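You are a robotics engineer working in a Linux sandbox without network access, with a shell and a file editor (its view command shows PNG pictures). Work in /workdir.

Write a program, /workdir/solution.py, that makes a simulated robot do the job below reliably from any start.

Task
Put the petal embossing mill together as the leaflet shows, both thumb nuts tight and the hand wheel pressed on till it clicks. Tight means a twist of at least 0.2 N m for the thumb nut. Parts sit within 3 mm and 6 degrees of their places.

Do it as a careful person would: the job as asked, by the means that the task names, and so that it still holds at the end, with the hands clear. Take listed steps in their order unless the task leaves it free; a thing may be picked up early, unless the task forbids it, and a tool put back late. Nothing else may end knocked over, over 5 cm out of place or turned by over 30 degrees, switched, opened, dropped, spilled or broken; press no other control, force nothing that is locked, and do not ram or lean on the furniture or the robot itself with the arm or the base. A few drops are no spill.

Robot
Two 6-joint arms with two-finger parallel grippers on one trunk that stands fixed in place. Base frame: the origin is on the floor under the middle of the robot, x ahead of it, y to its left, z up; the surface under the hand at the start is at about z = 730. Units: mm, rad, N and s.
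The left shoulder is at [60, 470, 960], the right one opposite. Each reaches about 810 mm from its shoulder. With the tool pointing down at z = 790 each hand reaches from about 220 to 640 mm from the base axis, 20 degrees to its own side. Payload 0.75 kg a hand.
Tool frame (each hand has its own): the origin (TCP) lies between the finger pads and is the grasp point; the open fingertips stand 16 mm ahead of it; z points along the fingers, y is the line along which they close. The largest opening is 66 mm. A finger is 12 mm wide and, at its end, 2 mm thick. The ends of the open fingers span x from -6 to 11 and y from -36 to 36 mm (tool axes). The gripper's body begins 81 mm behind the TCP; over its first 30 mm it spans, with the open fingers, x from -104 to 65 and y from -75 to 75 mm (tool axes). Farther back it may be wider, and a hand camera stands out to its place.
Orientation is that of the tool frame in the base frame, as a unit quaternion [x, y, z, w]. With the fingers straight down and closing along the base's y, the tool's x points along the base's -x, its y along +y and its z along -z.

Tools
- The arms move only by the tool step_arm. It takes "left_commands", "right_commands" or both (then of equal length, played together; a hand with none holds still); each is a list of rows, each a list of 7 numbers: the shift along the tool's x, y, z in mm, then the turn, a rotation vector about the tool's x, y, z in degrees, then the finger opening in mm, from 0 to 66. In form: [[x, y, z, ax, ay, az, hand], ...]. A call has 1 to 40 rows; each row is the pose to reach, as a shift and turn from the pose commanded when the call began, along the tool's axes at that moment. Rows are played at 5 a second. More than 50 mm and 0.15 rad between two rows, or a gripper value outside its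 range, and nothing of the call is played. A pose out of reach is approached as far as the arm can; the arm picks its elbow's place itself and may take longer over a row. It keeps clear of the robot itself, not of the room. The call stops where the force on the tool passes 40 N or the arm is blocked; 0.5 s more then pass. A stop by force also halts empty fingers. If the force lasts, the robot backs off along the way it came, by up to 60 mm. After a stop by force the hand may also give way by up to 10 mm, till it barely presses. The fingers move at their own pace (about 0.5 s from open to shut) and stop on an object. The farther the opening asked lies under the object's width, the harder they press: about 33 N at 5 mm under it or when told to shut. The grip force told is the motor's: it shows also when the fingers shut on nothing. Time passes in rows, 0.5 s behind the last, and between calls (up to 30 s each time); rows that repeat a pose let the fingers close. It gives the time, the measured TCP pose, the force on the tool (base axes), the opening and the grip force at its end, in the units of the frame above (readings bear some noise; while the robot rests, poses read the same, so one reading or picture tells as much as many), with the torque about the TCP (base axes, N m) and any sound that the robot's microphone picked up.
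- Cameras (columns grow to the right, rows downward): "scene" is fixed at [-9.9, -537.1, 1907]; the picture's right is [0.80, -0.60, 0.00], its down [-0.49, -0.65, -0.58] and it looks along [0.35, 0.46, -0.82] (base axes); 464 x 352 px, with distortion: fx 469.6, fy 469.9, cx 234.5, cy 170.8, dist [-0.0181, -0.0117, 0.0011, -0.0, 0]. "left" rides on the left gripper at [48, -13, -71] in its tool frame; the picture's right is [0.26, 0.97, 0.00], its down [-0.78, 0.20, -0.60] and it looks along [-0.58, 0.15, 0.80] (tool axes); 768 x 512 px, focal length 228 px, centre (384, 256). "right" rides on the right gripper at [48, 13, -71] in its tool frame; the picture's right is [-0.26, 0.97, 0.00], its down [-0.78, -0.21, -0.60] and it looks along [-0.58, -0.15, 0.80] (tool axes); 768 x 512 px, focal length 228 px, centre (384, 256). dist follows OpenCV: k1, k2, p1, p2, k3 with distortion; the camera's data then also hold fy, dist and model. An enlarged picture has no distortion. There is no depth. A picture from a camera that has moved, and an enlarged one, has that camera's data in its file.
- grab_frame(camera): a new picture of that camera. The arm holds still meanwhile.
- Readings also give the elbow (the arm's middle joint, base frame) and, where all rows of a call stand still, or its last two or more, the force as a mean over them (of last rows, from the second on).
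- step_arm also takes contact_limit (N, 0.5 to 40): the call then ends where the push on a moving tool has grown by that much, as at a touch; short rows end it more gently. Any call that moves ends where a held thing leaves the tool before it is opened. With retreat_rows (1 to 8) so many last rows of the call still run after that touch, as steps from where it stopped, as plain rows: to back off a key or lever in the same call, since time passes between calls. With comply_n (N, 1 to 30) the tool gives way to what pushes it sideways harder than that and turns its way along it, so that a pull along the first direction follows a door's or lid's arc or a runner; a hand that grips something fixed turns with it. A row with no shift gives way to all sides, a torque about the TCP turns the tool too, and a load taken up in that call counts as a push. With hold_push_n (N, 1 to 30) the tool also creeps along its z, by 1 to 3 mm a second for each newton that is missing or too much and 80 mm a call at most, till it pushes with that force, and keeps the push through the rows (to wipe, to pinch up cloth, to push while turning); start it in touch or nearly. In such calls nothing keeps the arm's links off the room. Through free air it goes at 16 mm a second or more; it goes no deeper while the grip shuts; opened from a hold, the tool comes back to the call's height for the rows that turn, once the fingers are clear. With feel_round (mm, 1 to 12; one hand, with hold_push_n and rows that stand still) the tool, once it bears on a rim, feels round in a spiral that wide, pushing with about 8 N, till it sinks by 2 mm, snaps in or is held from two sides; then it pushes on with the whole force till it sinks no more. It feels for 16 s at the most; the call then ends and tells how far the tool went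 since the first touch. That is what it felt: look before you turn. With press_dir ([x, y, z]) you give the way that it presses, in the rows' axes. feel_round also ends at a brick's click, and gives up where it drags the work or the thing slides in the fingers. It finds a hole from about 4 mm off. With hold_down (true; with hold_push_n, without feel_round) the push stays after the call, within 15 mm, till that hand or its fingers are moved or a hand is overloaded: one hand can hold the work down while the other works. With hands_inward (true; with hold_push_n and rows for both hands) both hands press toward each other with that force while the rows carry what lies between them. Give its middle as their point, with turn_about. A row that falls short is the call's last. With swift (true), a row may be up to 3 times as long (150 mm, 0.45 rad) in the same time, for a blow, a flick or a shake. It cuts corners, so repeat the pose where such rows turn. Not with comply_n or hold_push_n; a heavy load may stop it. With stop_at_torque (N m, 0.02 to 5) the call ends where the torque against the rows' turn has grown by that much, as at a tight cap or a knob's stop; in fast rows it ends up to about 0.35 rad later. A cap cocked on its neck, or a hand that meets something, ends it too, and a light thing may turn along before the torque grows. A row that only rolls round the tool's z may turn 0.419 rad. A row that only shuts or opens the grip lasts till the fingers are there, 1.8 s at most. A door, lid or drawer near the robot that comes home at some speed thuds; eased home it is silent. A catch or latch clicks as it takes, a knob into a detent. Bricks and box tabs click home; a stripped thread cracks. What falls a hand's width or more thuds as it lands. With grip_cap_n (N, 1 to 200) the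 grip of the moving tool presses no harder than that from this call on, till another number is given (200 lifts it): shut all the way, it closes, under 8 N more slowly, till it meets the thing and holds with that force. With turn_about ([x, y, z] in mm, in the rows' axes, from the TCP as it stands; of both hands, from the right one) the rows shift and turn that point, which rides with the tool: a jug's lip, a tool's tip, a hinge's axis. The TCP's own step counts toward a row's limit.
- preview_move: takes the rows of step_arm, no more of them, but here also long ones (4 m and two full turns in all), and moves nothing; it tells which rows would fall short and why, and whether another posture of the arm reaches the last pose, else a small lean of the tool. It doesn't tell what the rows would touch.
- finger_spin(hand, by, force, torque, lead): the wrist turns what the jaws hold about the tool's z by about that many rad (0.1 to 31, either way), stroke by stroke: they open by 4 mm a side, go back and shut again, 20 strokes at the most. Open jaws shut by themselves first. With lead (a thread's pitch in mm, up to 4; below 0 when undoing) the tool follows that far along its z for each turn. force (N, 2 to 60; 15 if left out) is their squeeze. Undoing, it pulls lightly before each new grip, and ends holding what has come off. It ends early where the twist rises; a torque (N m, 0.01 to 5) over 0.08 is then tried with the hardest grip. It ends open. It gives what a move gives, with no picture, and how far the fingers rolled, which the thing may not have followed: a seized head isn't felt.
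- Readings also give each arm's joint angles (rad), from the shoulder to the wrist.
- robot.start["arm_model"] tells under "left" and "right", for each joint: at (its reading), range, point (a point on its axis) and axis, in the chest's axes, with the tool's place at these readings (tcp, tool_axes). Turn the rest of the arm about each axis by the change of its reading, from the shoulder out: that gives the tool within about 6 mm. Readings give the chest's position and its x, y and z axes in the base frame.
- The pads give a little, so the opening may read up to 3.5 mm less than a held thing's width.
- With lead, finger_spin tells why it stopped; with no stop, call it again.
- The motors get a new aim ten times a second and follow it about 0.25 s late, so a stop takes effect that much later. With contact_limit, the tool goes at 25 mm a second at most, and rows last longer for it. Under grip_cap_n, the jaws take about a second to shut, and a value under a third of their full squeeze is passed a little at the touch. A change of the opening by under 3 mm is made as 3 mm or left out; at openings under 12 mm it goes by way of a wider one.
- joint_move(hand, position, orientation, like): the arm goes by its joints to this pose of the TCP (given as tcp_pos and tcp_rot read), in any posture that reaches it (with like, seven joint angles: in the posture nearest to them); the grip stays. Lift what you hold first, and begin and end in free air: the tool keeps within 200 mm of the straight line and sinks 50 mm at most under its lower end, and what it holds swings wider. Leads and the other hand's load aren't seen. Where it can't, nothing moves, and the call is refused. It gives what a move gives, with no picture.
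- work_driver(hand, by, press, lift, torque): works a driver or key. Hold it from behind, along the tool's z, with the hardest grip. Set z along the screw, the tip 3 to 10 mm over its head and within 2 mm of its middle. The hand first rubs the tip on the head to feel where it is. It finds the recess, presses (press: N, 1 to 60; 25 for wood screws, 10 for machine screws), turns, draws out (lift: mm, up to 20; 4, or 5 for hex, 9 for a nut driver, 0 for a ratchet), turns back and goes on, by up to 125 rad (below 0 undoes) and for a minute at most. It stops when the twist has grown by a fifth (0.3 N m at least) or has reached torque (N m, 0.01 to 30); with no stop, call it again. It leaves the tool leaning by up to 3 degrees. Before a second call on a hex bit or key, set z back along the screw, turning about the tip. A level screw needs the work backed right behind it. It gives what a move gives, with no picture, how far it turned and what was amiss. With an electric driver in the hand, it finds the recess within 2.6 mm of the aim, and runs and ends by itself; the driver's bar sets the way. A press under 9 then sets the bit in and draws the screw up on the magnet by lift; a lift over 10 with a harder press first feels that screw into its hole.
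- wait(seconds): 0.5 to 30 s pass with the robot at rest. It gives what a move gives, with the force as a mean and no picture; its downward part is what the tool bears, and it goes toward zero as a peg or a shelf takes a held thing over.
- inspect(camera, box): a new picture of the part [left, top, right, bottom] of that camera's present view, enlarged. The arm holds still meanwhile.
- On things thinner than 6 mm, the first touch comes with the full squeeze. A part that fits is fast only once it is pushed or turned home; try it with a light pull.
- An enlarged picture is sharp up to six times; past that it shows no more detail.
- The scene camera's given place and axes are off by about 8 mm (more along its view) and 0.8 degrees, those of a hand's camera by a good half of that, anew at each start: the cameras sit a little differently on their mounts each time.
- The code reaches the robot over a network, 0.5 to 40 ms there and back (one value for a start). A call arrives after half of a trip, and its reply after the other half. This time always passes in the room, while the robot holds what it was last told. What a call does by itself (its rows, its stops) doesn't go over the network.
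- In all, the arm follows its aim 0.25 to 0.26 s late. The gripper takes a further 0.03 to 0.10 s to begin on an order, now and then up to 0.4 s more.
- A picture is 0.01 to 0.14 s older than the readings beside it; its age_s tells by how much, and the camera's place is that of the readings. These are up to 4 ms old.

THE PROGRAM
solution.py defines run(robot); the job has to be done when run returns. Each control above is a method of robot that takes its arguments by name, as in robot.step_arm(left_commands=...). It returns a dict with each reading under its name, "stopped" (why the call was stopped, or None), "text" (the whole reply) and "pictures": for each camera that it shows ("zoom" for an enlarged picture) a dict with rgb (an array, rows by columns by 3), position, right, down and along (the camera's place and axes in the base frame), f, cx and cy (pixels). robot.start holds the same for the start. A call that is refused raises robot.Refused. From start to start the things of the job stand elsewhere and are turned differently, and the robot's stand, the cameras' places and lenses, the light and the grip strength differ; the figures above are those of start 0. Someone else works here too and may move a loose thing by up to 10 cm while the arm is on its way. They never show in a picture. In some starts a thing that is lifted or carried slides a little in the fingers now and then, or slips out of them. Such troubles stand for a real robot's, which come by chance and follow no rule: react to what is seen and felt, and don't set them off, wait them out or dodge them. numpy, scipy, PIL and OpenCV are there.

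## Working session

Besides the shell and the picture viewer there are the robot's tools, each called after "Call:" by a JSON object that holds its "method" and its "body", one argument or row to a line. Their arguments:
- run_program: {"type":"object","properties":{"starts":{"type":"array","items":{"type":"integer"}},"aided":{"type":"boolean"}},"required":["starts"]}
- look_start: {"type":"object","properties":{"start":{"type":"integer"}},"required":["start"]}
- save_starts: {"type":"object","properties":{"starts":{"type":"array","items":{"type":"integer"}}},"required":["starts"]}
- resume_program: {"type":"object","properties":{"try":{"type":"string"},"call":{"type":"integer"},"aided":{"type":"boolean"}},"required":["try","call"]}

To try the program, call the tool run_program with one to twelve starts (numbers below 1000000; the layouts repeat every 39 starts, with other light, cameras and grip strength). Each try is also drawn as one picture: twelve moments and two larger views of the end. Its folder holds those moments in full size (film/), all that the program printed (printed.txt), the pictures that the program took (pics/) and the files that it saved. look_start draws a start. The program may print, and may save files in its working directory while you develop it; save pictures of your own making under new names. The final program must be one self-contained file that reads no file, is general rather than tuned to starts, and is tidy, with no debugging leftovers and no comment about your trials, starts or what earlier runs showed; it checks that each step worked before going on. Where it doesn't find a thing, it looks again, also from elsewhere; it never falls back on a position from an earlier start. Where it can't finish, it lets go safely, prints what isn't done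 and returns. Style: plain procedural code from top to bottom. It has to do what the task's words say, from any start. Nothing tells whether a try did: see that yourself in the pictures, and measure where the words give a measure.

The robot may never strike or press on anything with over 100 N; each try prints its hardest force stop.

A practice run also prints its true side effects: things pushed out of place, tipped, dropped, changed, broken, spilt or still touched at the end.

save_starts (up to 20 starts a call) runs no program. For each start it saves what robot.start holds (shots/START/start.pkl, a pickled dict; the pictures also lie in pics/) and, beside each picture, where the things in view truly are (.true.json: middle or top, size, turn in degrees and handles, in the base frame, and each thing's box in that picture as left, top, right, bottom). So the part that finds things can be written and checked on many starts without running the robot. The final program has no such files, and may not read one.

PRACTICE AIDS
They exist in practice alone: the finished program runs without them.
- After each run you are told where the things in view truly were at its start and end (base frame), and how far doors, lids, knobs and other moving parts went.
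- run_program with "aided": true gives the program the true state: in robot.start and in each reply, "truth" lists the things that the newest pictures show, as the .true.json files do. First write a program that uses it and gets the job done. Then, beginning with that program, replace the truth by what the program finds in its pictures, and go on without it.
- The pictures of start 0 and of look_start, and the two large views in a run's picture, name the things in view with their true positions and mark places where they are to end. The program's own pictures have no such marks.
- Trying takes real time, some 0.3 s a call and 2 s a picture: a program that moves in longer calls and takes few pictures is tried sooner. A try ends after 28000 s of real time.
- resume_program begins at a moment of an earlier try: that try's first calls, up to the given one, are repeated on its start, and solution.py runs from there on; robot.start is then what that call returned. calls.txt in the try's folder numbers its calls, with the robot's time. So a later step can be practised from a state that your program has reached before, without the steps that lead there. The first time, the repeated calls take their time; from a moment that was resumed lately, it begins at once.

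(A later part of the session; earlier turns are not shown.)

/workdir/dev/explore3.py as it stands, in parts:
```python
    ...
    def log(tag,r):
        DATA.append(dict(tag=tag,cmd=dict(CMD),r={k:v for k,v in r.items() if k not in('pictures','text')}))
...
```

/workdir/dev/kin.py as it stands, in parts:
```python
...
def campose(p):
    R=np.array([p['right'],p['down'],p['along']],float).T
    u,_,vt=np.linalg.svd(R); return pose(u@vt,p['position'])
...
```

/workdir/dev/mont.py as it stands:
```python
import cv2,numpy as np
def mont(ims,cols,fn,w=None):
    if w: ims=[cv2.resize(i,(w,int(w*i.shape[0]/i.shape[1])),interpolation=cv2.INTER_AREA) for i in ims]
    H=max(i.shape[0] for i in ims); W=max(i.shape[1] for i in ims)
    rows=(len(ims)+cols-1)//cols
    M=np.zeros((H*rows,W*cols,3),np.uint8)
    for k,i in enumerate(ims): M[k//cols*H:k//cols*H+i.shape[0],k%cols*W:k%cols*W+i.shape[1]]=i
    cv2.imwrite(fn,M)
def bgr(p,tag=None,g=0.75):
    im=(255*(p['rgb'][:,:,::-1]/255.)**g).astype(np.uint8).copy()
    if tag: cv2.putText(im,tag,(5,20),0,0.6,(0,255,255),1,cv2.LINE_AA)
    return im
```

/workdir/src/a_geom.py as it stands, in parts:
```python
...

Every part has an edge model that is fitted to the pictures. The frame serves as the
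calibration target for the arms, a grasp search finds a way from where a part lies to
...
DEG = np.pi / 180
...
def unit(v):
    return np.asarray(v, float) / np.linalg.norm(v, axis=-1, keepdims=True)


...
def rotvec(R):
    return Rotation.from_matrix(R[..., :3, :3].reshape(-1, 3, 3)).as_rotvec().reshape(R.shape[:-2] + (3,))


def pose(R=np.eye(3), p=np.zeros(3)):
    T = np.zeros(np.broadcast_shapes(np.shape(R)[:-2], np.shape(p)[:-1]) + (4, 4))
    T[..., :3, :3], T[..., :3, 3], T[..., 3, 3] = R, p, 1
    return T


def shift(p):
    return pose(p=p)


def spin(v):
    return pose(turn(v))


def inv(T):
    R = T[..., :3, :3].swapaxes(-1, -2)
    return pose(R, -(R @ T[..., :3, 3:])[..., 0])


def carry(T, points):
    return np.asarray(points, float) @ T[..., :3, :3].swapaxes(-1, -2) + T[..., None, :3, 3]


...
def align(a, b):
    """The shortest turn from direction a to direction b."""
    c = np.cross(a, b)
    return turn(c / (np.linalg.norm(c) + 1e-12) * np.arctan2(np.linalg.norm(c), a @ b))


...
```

```bash
cd /workdir; cat > /tmp/col.py <<'E'
import sys,pickle,json; sys.path.insert(0,'dev'); sys.path.insert(0,'src')
from mont import *
np.set_printoptions(precision=2,suppress=True,linewidth=200)
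def feats(rgb):
    L=np.log(cv2.GaussianBlur(rgb.astype(np.float32),(0,0),0.8)+6)
    return np.dstack([L[...,0]-L[...,1],L[...,2]-L[...,1],L.max(2)])
plots=[]
for s in range(20):
  for h in ('left','right'):
    S=pickle.load(open(f'shots/{s}/start.pkl','rb')); rgb=S['pictures'][h]['rgb'][:290]; F=feats(rgb)
    m=(F[...,1]>0.08)&(F[...,0]>-0.15)&(F[...,0]<0.5)&(F[...,2]>3.9)
    b=np.median(F[m],0)
    if h=='left' or s<6: print(s,h,b,F[m].std(0))
    if h=='left':
        P=np.full((260,330,3),255,np.uint8); G=(F-b).reshape(-1,3); c=rgb.reshape(-1,3)[:,::-1]
        u=np.clip((G[:,0]*130+160).astype(int),0,329); v=np.clip((40-G[:,1]*130).astype(int),0,259)
        o=np.argsort(G[:,2]); P[v[o],u[o]]=c[o]
        for t in np.arange(-1,1.3,.25): P[::4,int(t*130+160)]=0
        for t in np.arange(-1.5,.3,.25): P[int(40-t*130),::4]=0
        cv2.putText(P,str(s),(5,250),0,.6,(0,0,0)); plots.append(P)
mont(plots,5,'/tmp/m.png')
E
python /tmp/col.py; python - <<'E'
import json
for s in range(0,20,2):
  for t in json.load(open(f'/workdir/shots/{s}/pics/000_scene.true.json'))['things']:
    if 'leaf' in t['name'] or 'board' in t['name'] or 'cloth' in t['name']: print(s,t['name'][:10],t['centre'],t['size'],t['yaw'],t['tilt'])
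E
```

```text
0 left [0.13 0.22 4.97] [0.02 0.02 0.14]
0 right [0.14 0.18 4.79] [0.02 0.02 0.13]
1 left [0.15 0.18 4.93] [0.02 0.02 0.2 ]
1 right [0.16 0.18 4.95] [0.02 0.02 0.16]
2 left [0.1  0.25 4.92] [0.02 0.02 0.16]
2 right [0.07 0.24 4.71] [0.02 0.02 0.15]
3 left [0.15 0.15 4.81] [0.01 0.01 0.17]
3 right [0.09 0.21 4.83] [0.02 0.02 0.19]
4 left [0.16 0.18 4.48] [0.02 0.02 0.13]
4 right [0.17 0.18 4.82] [0.02 0.02 0.13]
5 left [0.12 0.23 4.86] [0.02 0.02 0.11]
5 right [0.06 0.28 4.96] [0.02 0.02 0.13]
6 left [0.17 0.16 4.93] [0.02 0.02 0.24]
7 left [0.07 0.28 4.79] [0.02 0.03 0.15]
8 left [0.09 0.24 4.79] [0.02 0.02 0.15]
9 left [0.09 0.23 5.3 ] [0.02 0.04 0.21]
10 left [0.14 0.19 4.68] [0.02 0.02 0.15]
11 left [0.17 0.22 4.59] [0.02 0.02 0.16]
12 left [0.15 0.19 4.81] [0.02 0.02 0.15]
13 left [0.09 0.25 4.77] [0.02 0.02 0.14]
14 left [0.08 0.22 4.93] [0.02 0.02 0.16]
15 left [0.16 0.2  4.83] [0.02 0.02 0.16]
16 left [0.09 0.18 4.62] [0.02 0.02 0.15]
17 left [0.11 0.25 4.99] [0.02 0.03 0.22]
18 left [0.07 0.24 4.8 ] [0.02 0.02 0.15]
19 left [0.11 0.27 4.83] [0.02 0.02 0.17]
0 purple cra [530.0, 30.0, 751.0] [820.0, 340.0, 43.0] -90.0 0
2 purple cra [380.0, 30.0, 751.0] [820.0, 340.0, 43.0] -90.0 0
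2 embossing  [707.0, 79.0, 863.0] [420.0, 193.0, 265.0] -99.0 0
4 purple cra [380.0, 180.0, 751.0] [820.0, 340.0, 43.0] -90.0 0
4 embossing  [699.0, 97.0, 863.0] [420.0, 193.0, 265.0] -97.0 0
6 purple cra [430.0, 30.0, 751.0] [820.0, 340.0, 43.0] -90.0 0
6 embossing  [772.0, 31.0, 863.0] [420.0, 193.0, 265.0] -88.0 0
8 purple cra [380.0, 30.0, 751.0] [820.0, 340.0, 43.0] -90.0 0
8 embossing  [711.0, 29.0, 863.0] [420.0, 193.0, 265.0] -85.0 0
10 purple cra [380.0, 30.0, 751.0] [820.0, 340.0, 43.0] -90.0 0
10 embossing  [700.0, 112.0, 863.0] [420.0, 193.0, 265.0] -92.0 0
12 purple cra [380.0, 80.0, 751.0] [820.0, 340.0, 43.0] -90.0 0
12 embossing  [689.0, 57.0, 863.0] [420.0, 193.0, 265.0] -94.0 0
14 purple cra [480.0, 30.0, 751.0] [820.0, 340.0, 43.0] -90.0 0
16 purple cra [380.0, 130.0, 751.0] [820.0, 340.0, 43.0] -90.0 0
18 purple cra [480.0, 80.0, 751.0] [820.0, 340.0, 43.0] -90.0 0
```

View /tmp/m.png

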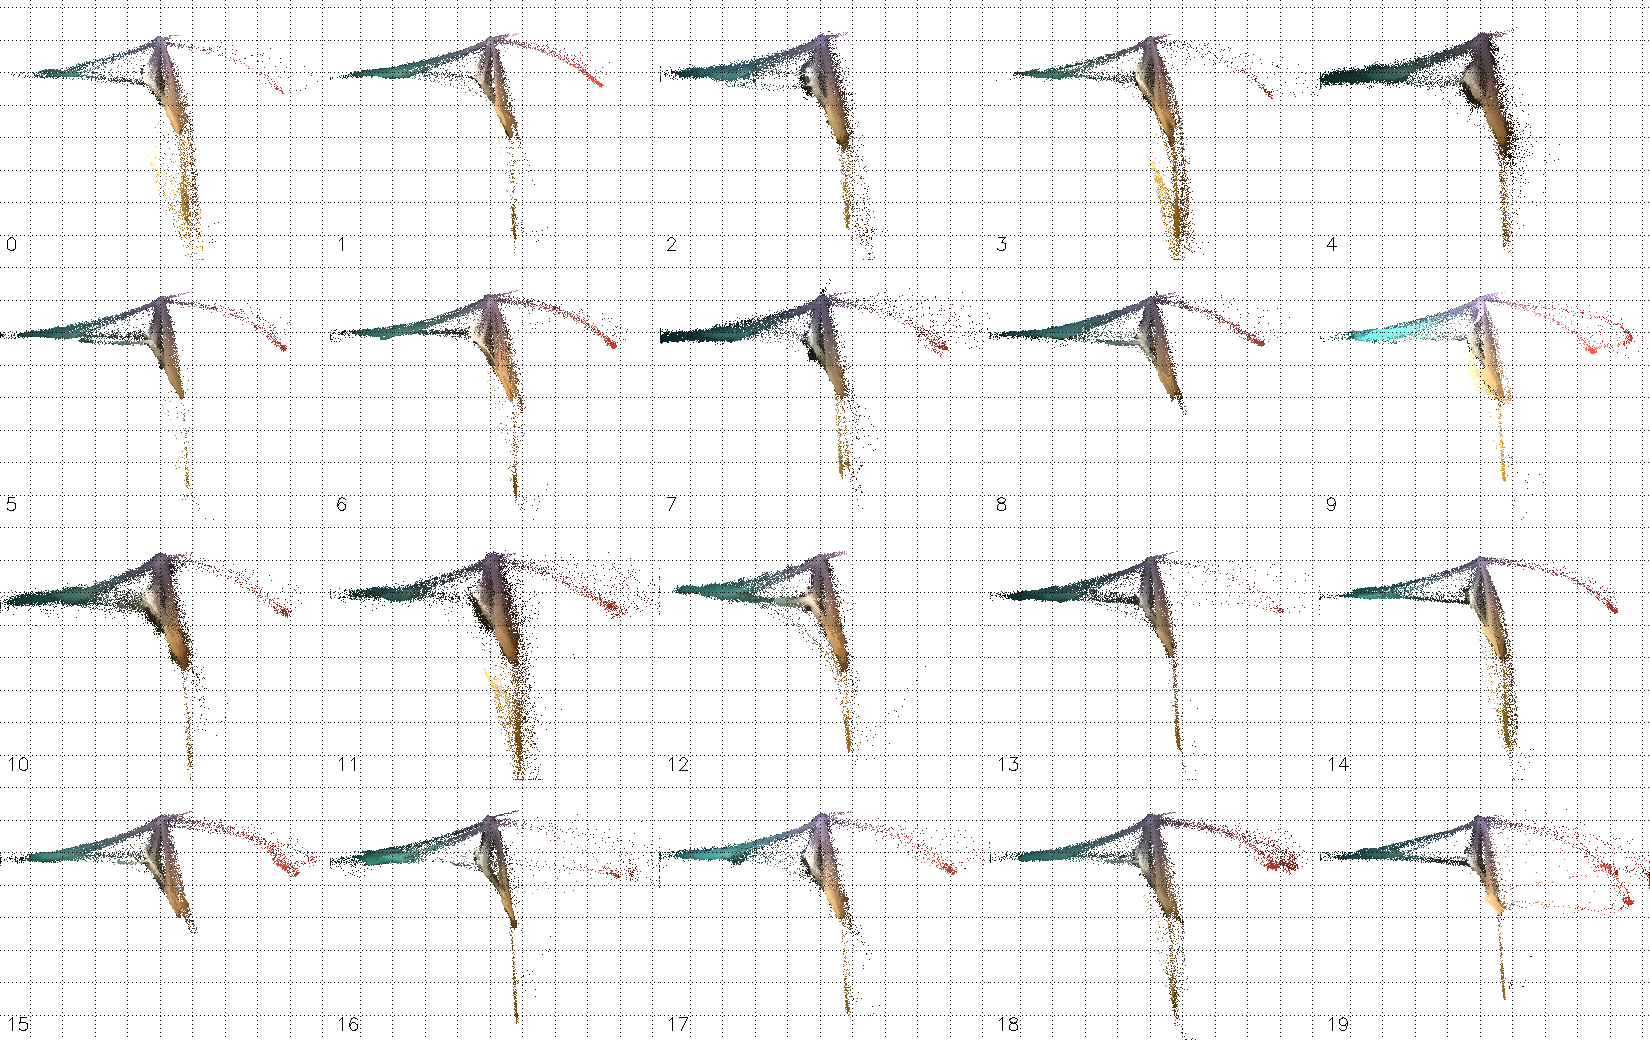

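```bash
cd /workdir; python - <<'E'
import pickle,sys; sys.path.insert(0,'dev')
from mont import *
D=pickle.load(open('runs/003_start8/data.pkl','rb'))
D4=pickle.load(open('runs/004_start8/data.pkl','rb'))
O=[d for d in D4 if d['tag'].startswith('other')]
st=cv2.resize(bgr(O[0]['zoom'],None,1)[120:280,0:240],None,fx=3.2,fy=3.2,interpolation=cv2.INTER_CUBIC)
S=pickle.load(open('shots/2/start.pkl','rb'))
sc=cv2.resize(bgr(S['pictures']['scene'],None,0.6),None,fx=1.5,fy=1.5)
mont([st,bgr(D[6]['zoom']),bgr(D[32]['zoom']),bgr(D[24]['zoom']),bgr(D[19]['zoom']),sc],2,'/tmp/m.png')
E
```

```text
(no output)
```

View /tmp/m.png

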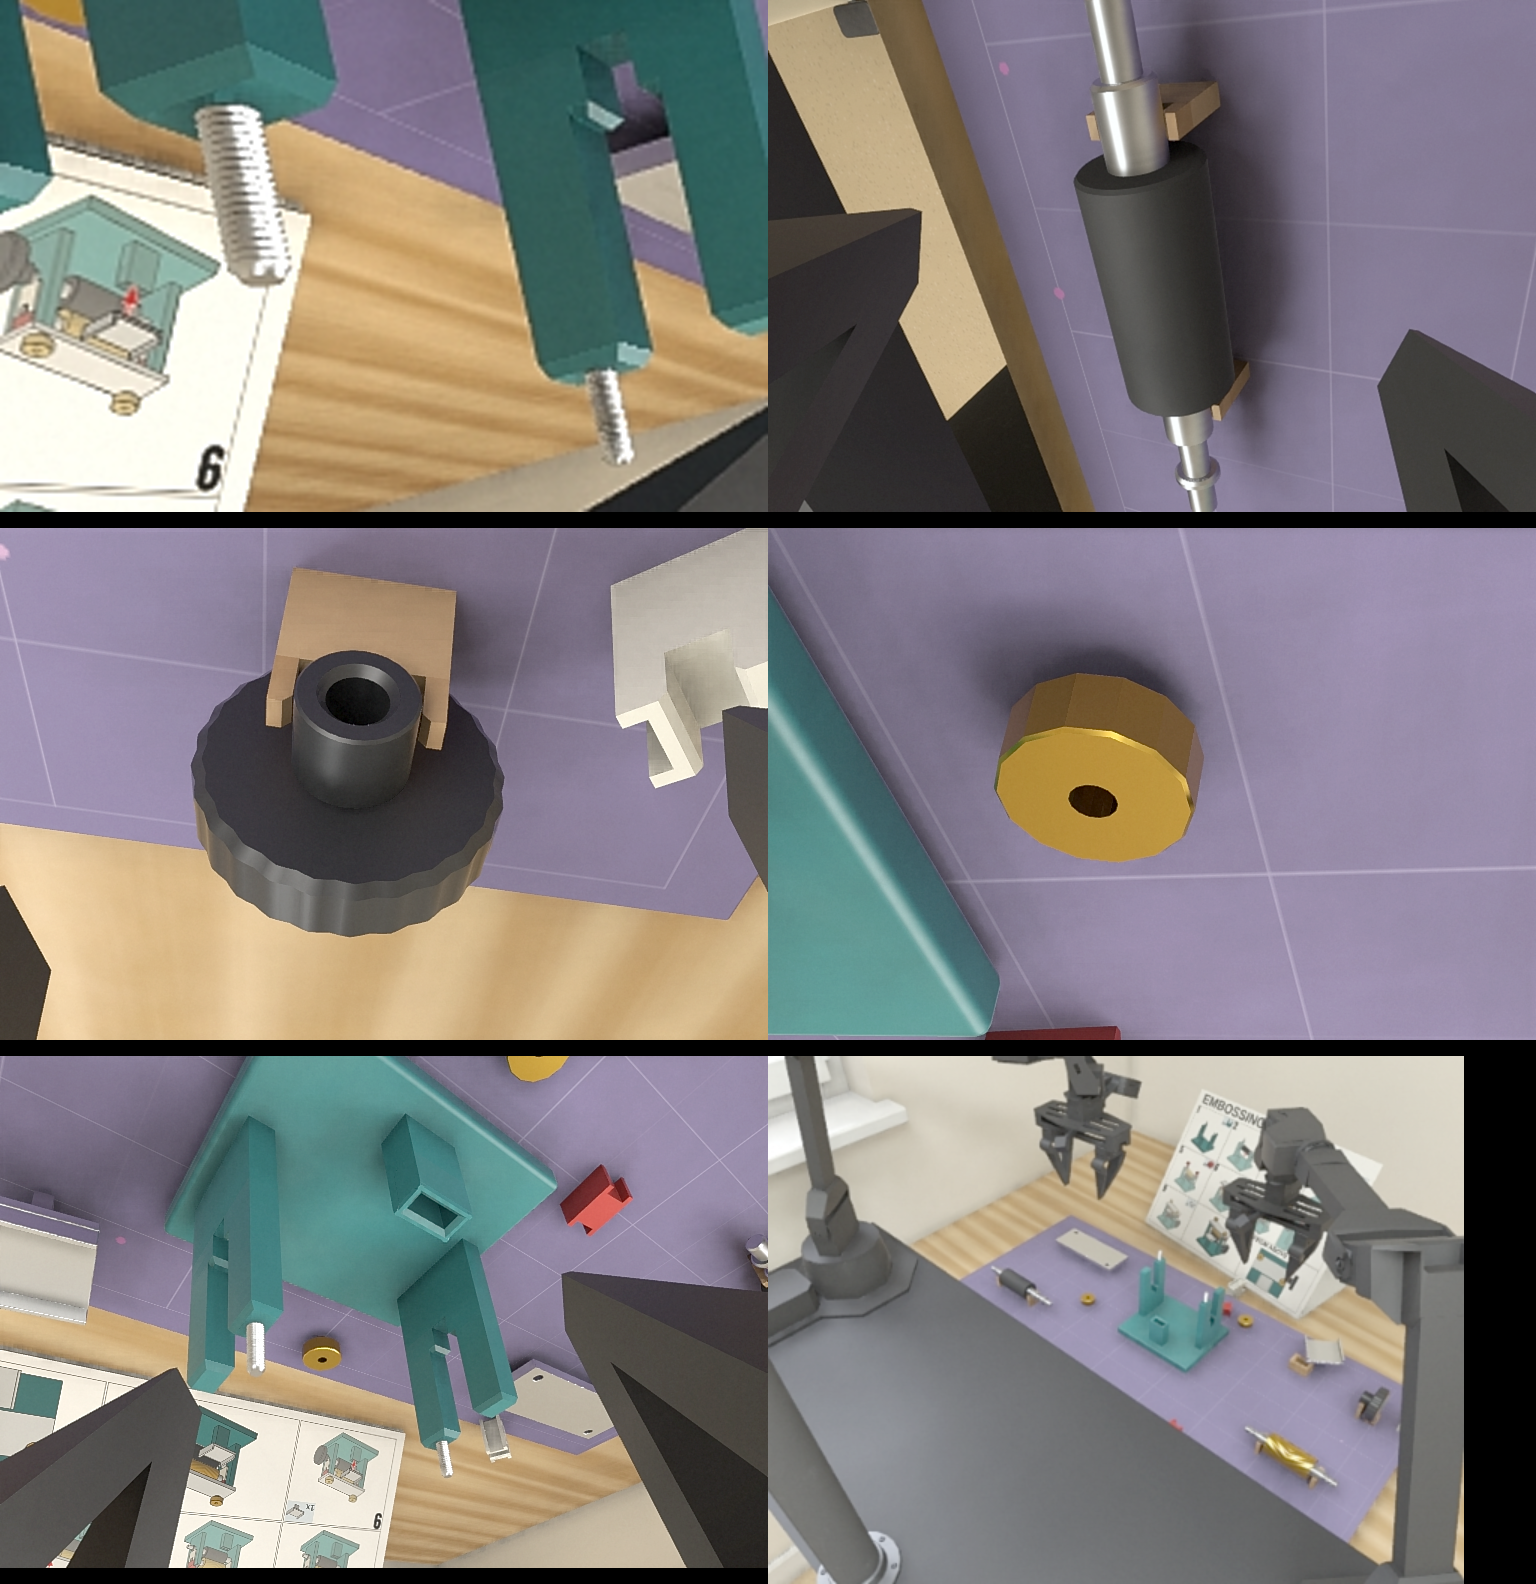

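```bash
cd /workdir; python - <<'E'
import pickle,sys; sys.path.insert(0,'dev'); sys.path.insert(0,'src')
from mont import *; import kin
from a_geom import *
ims=[]
for s in (1,2,4,5,7,8,10,12,16):
    S=pickle.load(open(f'shots/{s}/start.pkl','rb')); p=S['pictures']['scene']; C=kin.campose(p)
    im=cv2.resize(bgr(p,str(s),0.6),None,fx=1.4,fy=1.4)
    for x,col in ((120,(0,255,0)),(160,(0,255,255)),(200,(0,0,255))):
        P=carry(inv(C),np.c_[np.full(40,x),np.linspace(-600,600,40),np.full(40,833)])
        for u in (P[:,:2]/P[:,2:]*p['f']+[p['cx'],p['cy']])*1.4: cv2.circle(im,tuple(u.astype(int)),1,col,-1)
    ims.append(im)
mont(ims,3,'/tmp/m.png')
E
```

```text
(no output)
```

View /tmp/m.png

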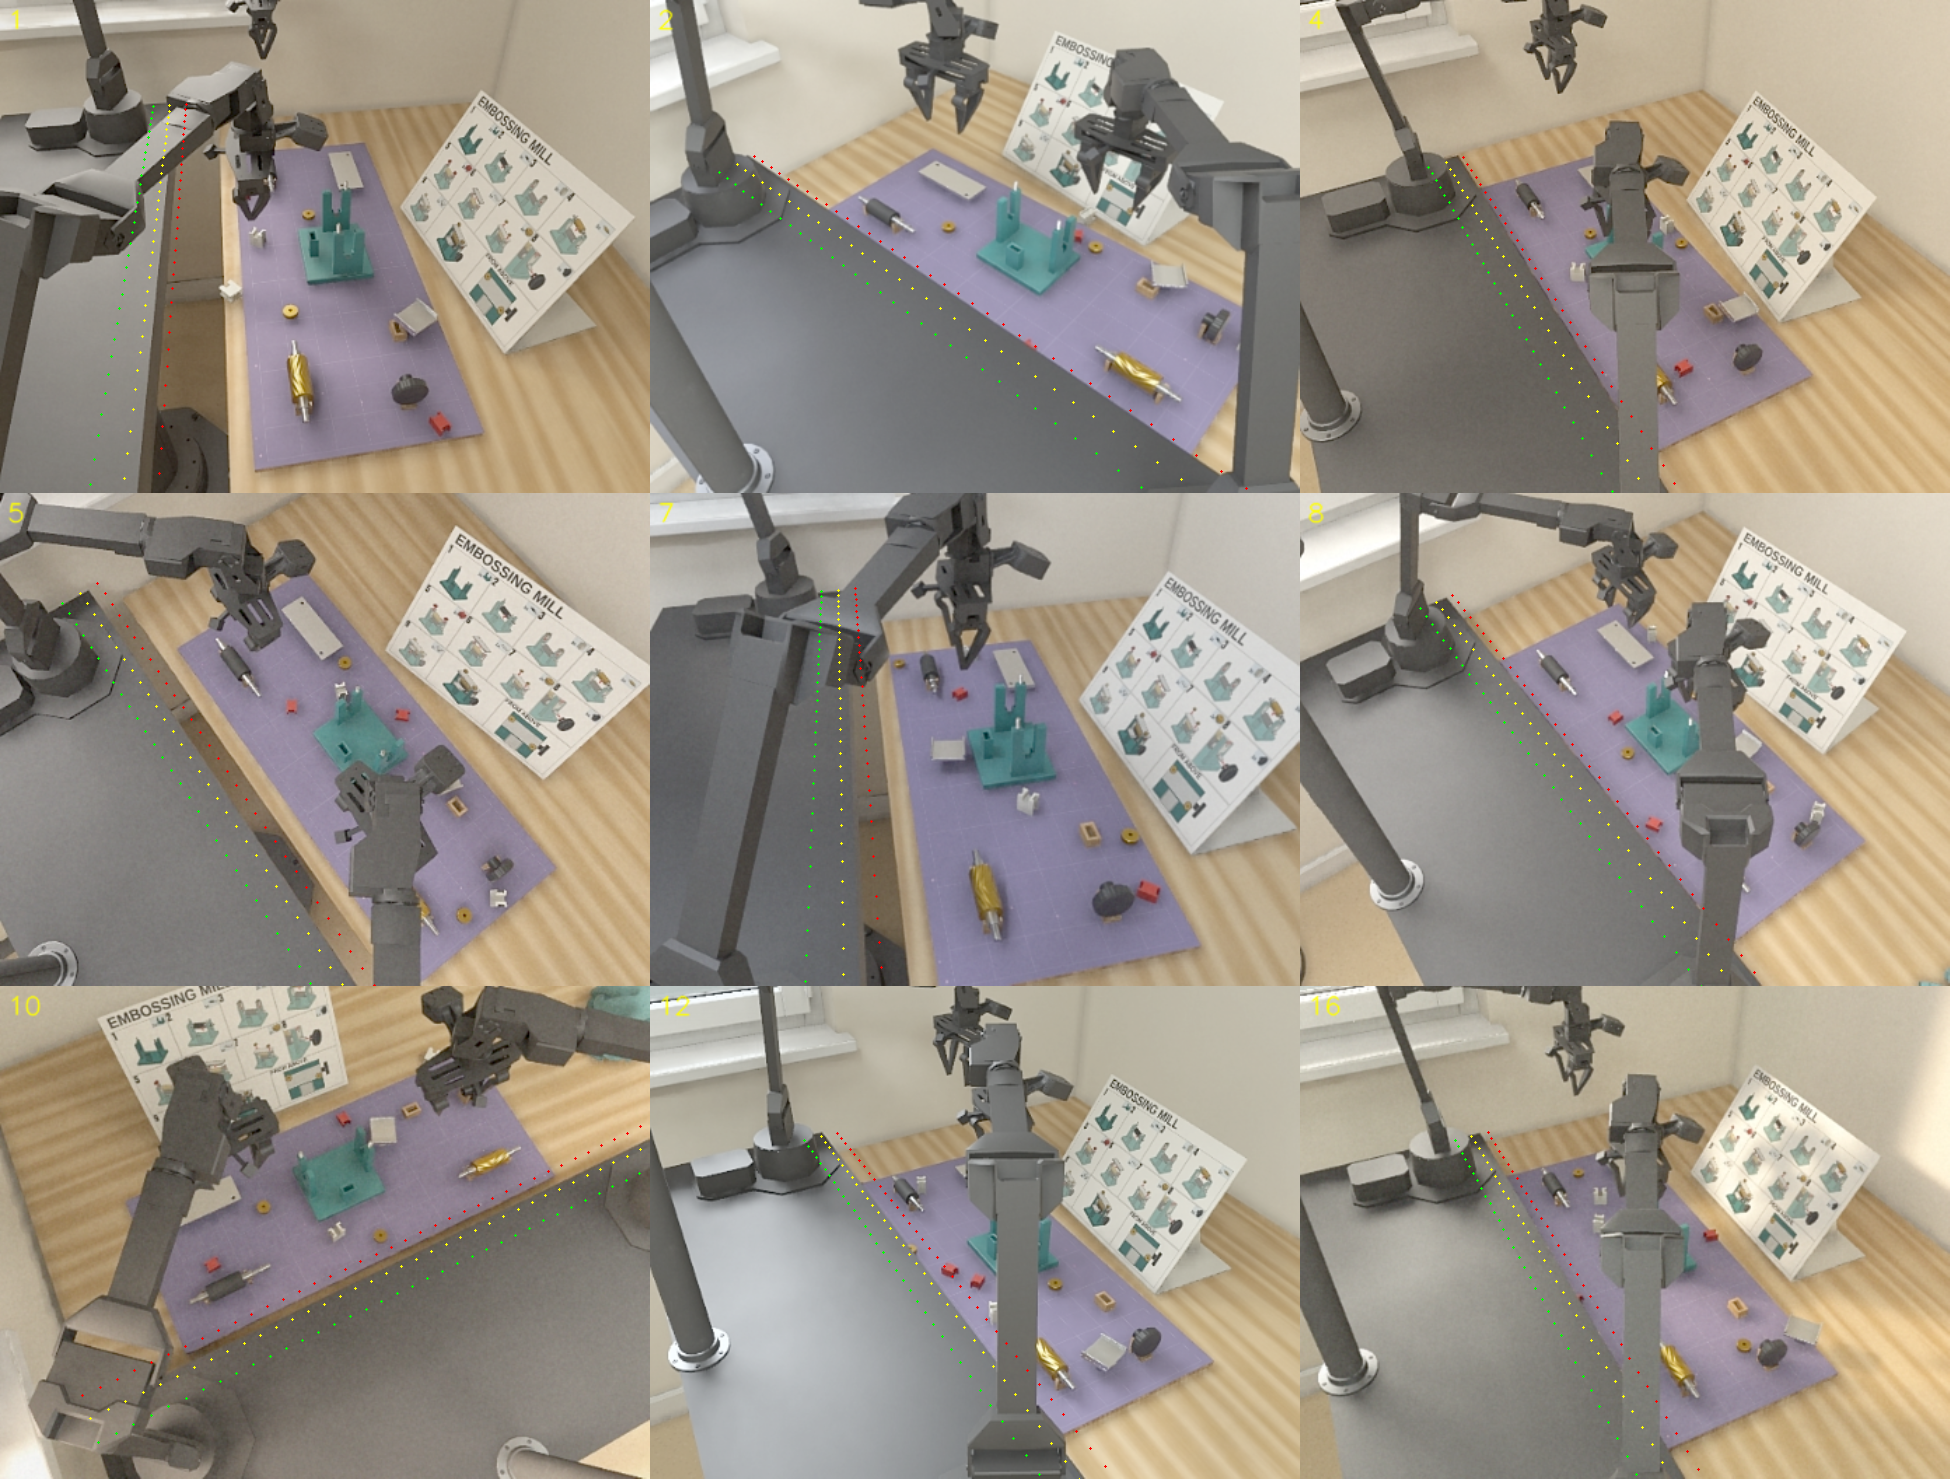

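```bash
cd /workdir; python - <<'E'
import re
s=open('src/a_geom.py').read()
open('src/a_geom.py','w').write(s)
E
cat > src/b_models.py <<'E'


# ---------------------------------------------------------------- shapes, built from convex pieces

def box(x0, x1, y0, y1, z0, z1):
    return np.array([[x, y, z] for x in (x0, x1) for y in (y0, y1) for z in (z0, z1)], float)


def ring(r, z, n=32, x=0.0, y=0.0):
    a = np.arange(n) * 2 * np.pi / n
    return np.c_[x + r * np.cos(a), y + r * np.sin(a), np.full(n, float(z))]


def lathe(profile, n=32, x=0.0, y=0.0):
    return np.vstack([ring(r, z, n, x, y) for r, z in profile])


def prism(outline, axis, a, b):
    return np.vstack([np.insert(np.array(outline, float), axis, v, axis=1) for v in (a, b)])


def along_y(points):
    return points[:, [0, 2, 1]]


def distance(model, points):
    """How far points lie outside a shape; below zero inside it."""
    return np.maximum.reduceat(points @ model.planes[:, :3].T + model.planes[:, 3], model.first, axis=1).min(1)


def solid(pieces):
    planes = [np.unique(ConvexHull(P).equations.round(5), axis=0) for P in pieces]
    corners = np.vstack(pieces)
    low, high = corners.min(0), corners.max(0)
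    return Record(pieces=pieces, planes=np.vstack(planes), first=np.cumsum([0] + [len(p) for p in planes[:-1]]),
                  corners=corners, low=low, high=high, centre=(low + high) / 2,
                  radius=np.linalg.norm(corners - (low + high) / 2, axis=1).max())


def shape(pieces, holes=(), step=1.5):
    """A solid with samples along its edges. Shallow edges count only where they form the outline."""
    model, rows = solid(pieces), []
    for P in pieces:
        hull = ConvexHull(P)
        for i, neighbours in enumerate(hull.neighbors):
            for corner, j in enumerate(neighbours):
                n1, n2 = hull.equations[i, :3], hull.equations[j, :3]
                a, b = P[np.delete(hull.simplices[i], corner)]
                length = np.linalg.norm(b - a)
                if j > i and n1 @ n2 < 0.9999 and length > 0.3:
                    n = max(1, round(length / step))
                    rest = np.r_[(b - a) / length, n1, n2, n1 @ n2 > np.cos(20 * DEG), length / n]
                    rows.append(np.c_[a + np.outer((np.arange(n) + 0.5) / n, b - a), np.tile(rest, (n, 1))])
    E = np.vstack(rows)
    u, v = E[:, 6:9], np.cross(E[:, 3:6], E[:, 6:9])
    inside = sum(distance(model, E[:, :3] + 0.12 * (np.cos(a) * u + np.sin(a) * v)) < 0
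                 for a in (np.arange(24) + 0.5) * np.pi / 12)
    E = E[(inside < 23) & ((inside != 12) | (E[:, 12] > 0))]
    for rim, normal in holes:
        chord = rim - np.roll(rim, 1, 0)
        rest = np.tile(np.r_[normal, normal, 0], (len(rim), 1))
        E = np.vstack([E, np.c_[rim - chord / 2, unit(chord), rest, np.linalg.norm(chord, axis=1)]])
    model.at, model.tangent, model.n1, model.n2 = E[:, :3], E[:, 3:6], E[:, 6:9], E[:, 9:12]
    model.shallow, model.length = E[:, 12] > 0, E[:, 13]
    model.skin = model.at[np.unique(np.round(model.at / 6), axis=0, return_index=True)[1]]
    return model


CHEEK_Y, STUD_X, CHEEK_TOP, STUD_TOP = 62.2, 19.0, 114.1, 133.0


def frame_shape():
    arc = np.arange(0, 91, 15) * DEG
    corner = np.array([[np.cos(u) * np.cos(v), np.sin(u) * np.cos(v), np.sin(v)] for u in arc[::6] for v in arc])
    pieces = [np.vstack([[-14, 0, 6.85] + s * ([61.4, 73.4, 4.25] + 2.6 * corner) for s in box(-1, 1, -1, 1, -1, 1)])]
    for s in (1, -1):
        y0, y1 = s * (CHEEK_Y - 6), s * (CHEEK_Y + 6)
        pieces.append(box(-28, 28, y0, y1, 13.7, 50.9))
        for u in (1, -1):
            pieces.append(box(u * 5.4, u * 28, y0, y1, 50.9, 62.4))
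            pieces.append(np.vstack([box(u * 10.05, u * 28, y0, y1, 62.4, 111),
                                     box(u * 12, u * 28, y0 + s * 1.45, y1 - s * 1.45, CHEEK_TOP, CHEEK_TOP)]))
        pieces.append(lathe([(2.9, CHEEK_TOP), (2.9, STUD_TOP - 0.8), (2.1, STUD_TOP)], 24, s * STUD_X, s * CHEEK_Y))
        wall = np.array([[0, 13.7], [0, 57.9], [-0.2, 57.9], [-4.06, 55.7], [-4.06, 13.7]])
        pieces.append(prism((wall + [8.35, 0]) * [s, 1] - [56.2, 0], 1, -14.45, 14.45))
        pieces.append(prism((wall + [14.45, 0]) * [s, 1], 0, -64.55, -47.85))
    return shape(pieces, step=2)


def block_shape(height, notch=None):
    pieces = [prism([[s * 9.55, 0], [s * 9.55, height], [s * 6.4, height], [s * 6.4, 2.5], [s * 7.9, 0]], 0, u * 9.7, u * 14.1)
              for s in (1, -1) for u in (1, -1)]
    pieces.append(box(-9.7, 9.7, -9.55, 9.55, 0, notch or height))
    if notch:
        pieces += [prism([[u * 9.7, notch], [u * 5.38, notch], [u * 5.38, height - 2], [u * 6.9, height], [u * 9.7, height]],
                         1, -9.55, 9.55) for u in (1, -1)]
    return shape(pieces, step=1)


def roller_shape(radius, bevel, collar, long_end=None):
    pieces = [lathe([(radius - bevel, -35), (radius, -35 + bevel), (radius, 35 - bevel), (radius - bevel, 35)], 36)]
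    for s, end in ((1, 73), (-1, long_end or 73)):
        pieces.append(lathe([(8, s * 35), (8, s * (collar - 0.5)), (7.5, s * collar)], 24))
        pieces.append(lathe([(5, s * collar), (5, s * (end - 1)), (4, s * end)], 24))
    if long_end:
        pieces.append(lathe([(7, -74), (7, -77)], 24))
    return shape([along_y(P) for P in pieces], step=2)


def nut_shape():
    return shape([lathe([(12.6, 5), (13.2, 5.6), (13.2, 14.4), (12.6, 15)]), lathe([(7, 0), (7, 5)])],
                 [(ring(3.35, 15, 24), Z), (ring(3.35, 0, 24), -Z)], step=1)


def wheel_shape():
    return shape([along_y(lathe([(25.3, -31), (27.1, -29), (27.1, -18.2), (25.3, -16.2)], 48)),
                  along_y(lathe([(10, -16.2), (10, -0.8), (9.2, 0)]))], [(along_y(ring(r, 0, 24)), Y) for r in (6.8,)])


def feed_shape():
    return shape([box(-25.3, 25.3, -29, 29, 29.3, 33.9), box(-4.15, 4.15, -10, 10, 0, 29.3)]
                 + [box(-25.3, 25.3, s * 27.6, s * 29, 33.9, 42.4) for s in (1, -1)])


def bridge_shape():
    return shape([box(-28, 28, -76, 76, 0, 8)],
                 [(ring(4, z, 24, s * STUD_X, s * CHEEK_Y), n) for s in (1, -1) for z, n in ((8, Z), (0, -Z))], step=2)


# ---------------------------------------------------------------- the gripper, in tool axes

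PAD = np.array([3.5, 0, 9.0])
FINGER = [np.array([[-0.7, 0, 14.1], [9.3, 0, 14.4], [-0.7, 1.6, 14.1], [9.3, 1.6, 14.4],
                    [-20, 5.4, -40], [19.9, 5.4, -40], [-20, 25.8, -40], [19.9, 25.8, -40]]),
          box(-21, 31, 5.4, 27, -81, -40)]
BODY = [box(-22, 32, -75, 75, -112, -81), box(36, 67, -30, 30, -92, -62), box(-108, -58, -24, 24, -135, -94),
        box(-60, 36, -30, 30, -200, -108)]


def finger_shape(opening, pieces=1):
    return shape([(P + [0, opening / 2 - 0.1, 0]) * [1, s, 1] for s in (1, -1) for P in FINGER[:pieces]], step=1.2)


def surface(corners, step):
    """Points spread over a piece whose eight corners are given as two rectangles."""
    counts = [int(np.ceil(np.abs(corners[k::2 * k] - corners[::2 * k]).max() / step)) + 1 for k in (4, 2, 1)]
    grid = np.stack(np.meshgrid(*[np.linspace(0, 1, n) for n in counts]), -1).reshape(-1, 3)
    grid = grid[((grid == 0) | (grid == 1)).any(1)]
    weights = np.prod([np.where(box(0, 1, 0, 1, 0, 1)[:, k], grid[:, k:k + 1], 1 - grid[:, k:k + 1]) for k in range(3)], 0)
    return weights @ corners


def finger_slice(z0, z1):
    ends = [FINGER[0][:4] + (FINGER[0][4:] - FINGER[0][:4]) * (14.2 - z) / 54.2 for z in (z0, z1)]
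    return np.vstack(ends)


FINGER_SKIN = np.vstack([surface(finger_slice(15.5, -8), 4), surface(finger_slice(-13, -40), 9), surface(FINGER[1], 14)])
BODY_SKIN = np.vstack([surface(P, 21) for P in BODY])


def hand_skin(opening):
    """Points on the hand, and the room that each of them should have to spare."""
    finger = FINGER_SKIN + [0, opening / 2, 0]
    points = np.vstack([finger, finger * [1, -1, 1], BODY_SKIN])
    return points, np.interp(points[:, 2], [-85, -40, 0], [7, 2.5, 0])


# ---------------------------------------------------------------- the parts

def turns_about(axis, n):
    return spin(np.outer(np.arange(n) * 2 * np.pi / n, axis))


def grasps(model, pinches):
    """Tool poses in the part's axes for pinches (point, closing axis, width, cost), from all sides."""
    poses, widths, costs = [], [], []
    for point, axis, width, cost in pinches:
        for way in (axis, -axis):
            across = np.roll(axis, 1)
            G = pose(np.c_[np.cross(way, across), way, across], point) @ turns_about(Y, 48) @ shift(-PAD)
            points, spare = hand_skin(width + 5)
            room = (distance(model, carry(G, points).reshape(-1, 3)).reshape(len(G), -1) - spare).min(1)
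            G = G[room > 1]
            poses.append(G)
            widths += [width] * len(G)
            costs += [cost] * len(G)
    return np.concatenate(poses), np.array(widths), np.array(costs, float)


def resting(model, downs):
    """Poses in which the part lies on the plane z = 0, one for each face nearest to the given directions."""
    faces = ConvexHull(model.corners).equations
    chosen = [faces[np.argmax(faces[:, :3] @ unit(d))] for d in downs]
    poses = [pose(align(f[:3] + 1e-7 * X, -Z), [0, 0, -f[3]]) for f in chosen]
    return np.array([shift(-carry(T, [model.centre])[0] * [1, 1, 0]) @ T for T in poses])


def kind(name, model, colours, same, downs, pinches, entry, way=-Z, lifted=0.0, mass=0.03):
    """What is known of a part: its looks, the turns that leave it the same, how it lies and how it is held.

    It goes into its seat along way, starting entry mm before it. On its holder it lies lifted mm high.
    """
    G, widths, costs = grasps(model, pinches)
    return Record(name=name, model=model, colours=colours, same=same, rests=resting(model, downs), grasps=G,
                  widths=widths, costs=costs, entry=entry, way=way, lifted=lifted, mass=mass)


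def part_kinds():
    half = turns_about(Z, 2)
    round_y = turns_about(Y, 24)
    roller_pinches = [([0, y, 0], X, 33.2, abs(y) / 12) for y in (0, -12, 12)]
    sides = [-Z, Y, X, Z]
    kinds = [
        kind('rubber roller', roller_shape(16.7, 1, 55, 92), ('dark', 'pale'), round_y, [-Z], roller_pinches, 62, lifted=7, mass=0.15),
        kind('bearing block', block_shape(33, 22.4), ('pale',), half, sides,
             [([0, 0, 16], Y, 19.1, 0), ([0, 0, 17], X, 28.2, 0.6), ([0, 0, 25], X, 28.2, 0.7)], 52),
        kind('brass roller', roller_shape(16.4, 0.3, 51.7), ('gold', 'pale'), np.concatenate([round_y, half[1] @ round_y]),
             [-Z], roller_pinches, 30, lifted=7, mass=0.3),
        kind('pressure block', block_shape(16), ('red',), half, sides,
             [([0, 0, 12.5], Y, 19.1, 0), ([0, 0, 10], X, 28.2, 0.6), ([0, 0, 8], Y, 19.1, 0.8)], 19),
        kind('bridge plate', bridge_shape(), ('pale',), half, [-Z], [([0, y, 4.5], X, 56, abs(y) / 15) for y in (0, -15, 15)],
             19, lifted=10, mass=0.15),
        kind('thumb nut', nut_shape(), ('gold',), turns_about(Z, 24), [-Z, Z, X], [([0, 0, 11], Y, 26.2, 0)], 0, mass=0.05),
        kind('hand wheel', wheel_shape(), ('dark',), round_y, [-Z, -Y, Y - 0.9 * Z],
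             [([0, -23.6, 0], X, 54.4, 0), ([0, -23.6, 20], Y, 14.8, 0.8)], 16, way=Y, lifted=7, mass=0.08),
        kind('feed table', feed_shape(), ('pale',), half, [-Z, X - 0.7 * Z, Y - 0.7 * Z, Z],
             [([x, 0, 36], Y, 58, abs(x) / 20) for x in (0, -10)] + [([0, 0, 33], X, 50.6, 0.8)], 30, mass=0.08)]
    return {k.name: k for k in kinds}


SEATS = [('rubber roller', [0, 0, 55.9]),
         ('bearing block', [0, CHEEK_Y, 62.4]), ('bearing block', [0, -CHEEK_Y, 62.4]),
         ('brass roller', [0, 0, 89.8]),
         ('pressure block', [0, CHEEK_Y, 95.4]), ('pressure block', [0, -CHEEK_Y, 95.4]),
         ('bridge plate', [0, 0, CHEEK_TOP]),
         ('thumb nut', [STUD_X, CHEEK_Y, CHEEK_TOP + 8]), ('thumb nut', [-STUD_X, -CHEEK_Y, CHEEK_TOP + 8]),
         ('hand wheel', [0, -77, 55.9]),
         ('feed table', [-56.2, 0, 28.6])]
E
cat > /tmp/t.py <<'E'
import time
t=time.time()
exec(open('src/a_geom.py').read()+open('src/b_models.py').read())
print(time.time()-t, len(FINGER_SKIN),len(BODY_SKIN))
F=frame_shape(); print(time.time()-t,len(F.at),len(F.planes),len(F.skin))
K=part_kinds(); print(time.time()-t)
np.set_printoptions(precision=1,suppress=True)
for k in K.values(): print(k.name,len(k.model.at),len(k.model.planes),len(k.model.skin),len(k.grasps),[ (rotvec(T)/DEG,T[:3,3]) for T in k.rests])
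E
python /tmp/t.py
```

```text
0.3576679229736328 280 284
0.6211144924163818 6068 306 716
1.7878596782684326
rubber roller 3000 336 448 244 [(array([0., 5., 0.]), array([ 0. ,  9.5, 16.6]))]
bearing block 786 48 98 288 [(array([0., 0., 0.]), array([-0.,  0.,  0.])), (array([-90.,   0.,   0.]), array([ -0. , -16.5,   9.6])), (array([ 0., 90.,  0.]), array([-16.5,   0. ,  14.1])), (array([  0., 180.,   0.]), array([-0.,  0., 33.]))]
brass roller 2724 310 424 272 [(array([0., 5., 0.]), array([ 0. ,  0. , 16.3]))]
pressure block 432 34 48 288 [(array([0., 0., 0.]), array([-0.,  0.,  0.])), (array([-90.,   0.,   0.]), array([-0. , -8. ,  9.6])), (array([ 0., 90.,  0.]), array([-8. ,  0. , 14.1])), (array([  0., 180.,   0.]), array([-0.,  0., 16.]))]
bridge plate 528 6 160 240 [(array([0., 0., 0.]), array([-0.,  0.,  0.]))]
thumb nut 944 132 54 96 [(array([0., 0., 0.]), array([-0.,  0.,  0.])), (array([  0., 180.,   0.]), array([-0.,  0., 15.])), (array([-8.8, 89.6,  0. ]), array([-7.5, -0.7, 13.1]))]
hand wheel 1384 212 188 152 [(array([0. , 3.8, 0. ]), array([ 0. , 15.5, 27. ])), (array([90.,  0.,  0.]), array([ 0.,  0., 31.])), (array([-44.8,   3. ,   0. ]), array([-0.3, 11. ,  6.5]))]
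feed table 644 24 130 288 [(array([0., 0., 0.]), array([-0.,  0.,  0.])), (array([ 0. , 54.2,  0. ]), array([-17.2,   0. ,   3.4])), (array([-57.,   0.,   0.]), array([ -0. , -17.8,   8.4])), (array([  0., 180.,   0.]), array([-0. ,  0. , 42.4]))]
```

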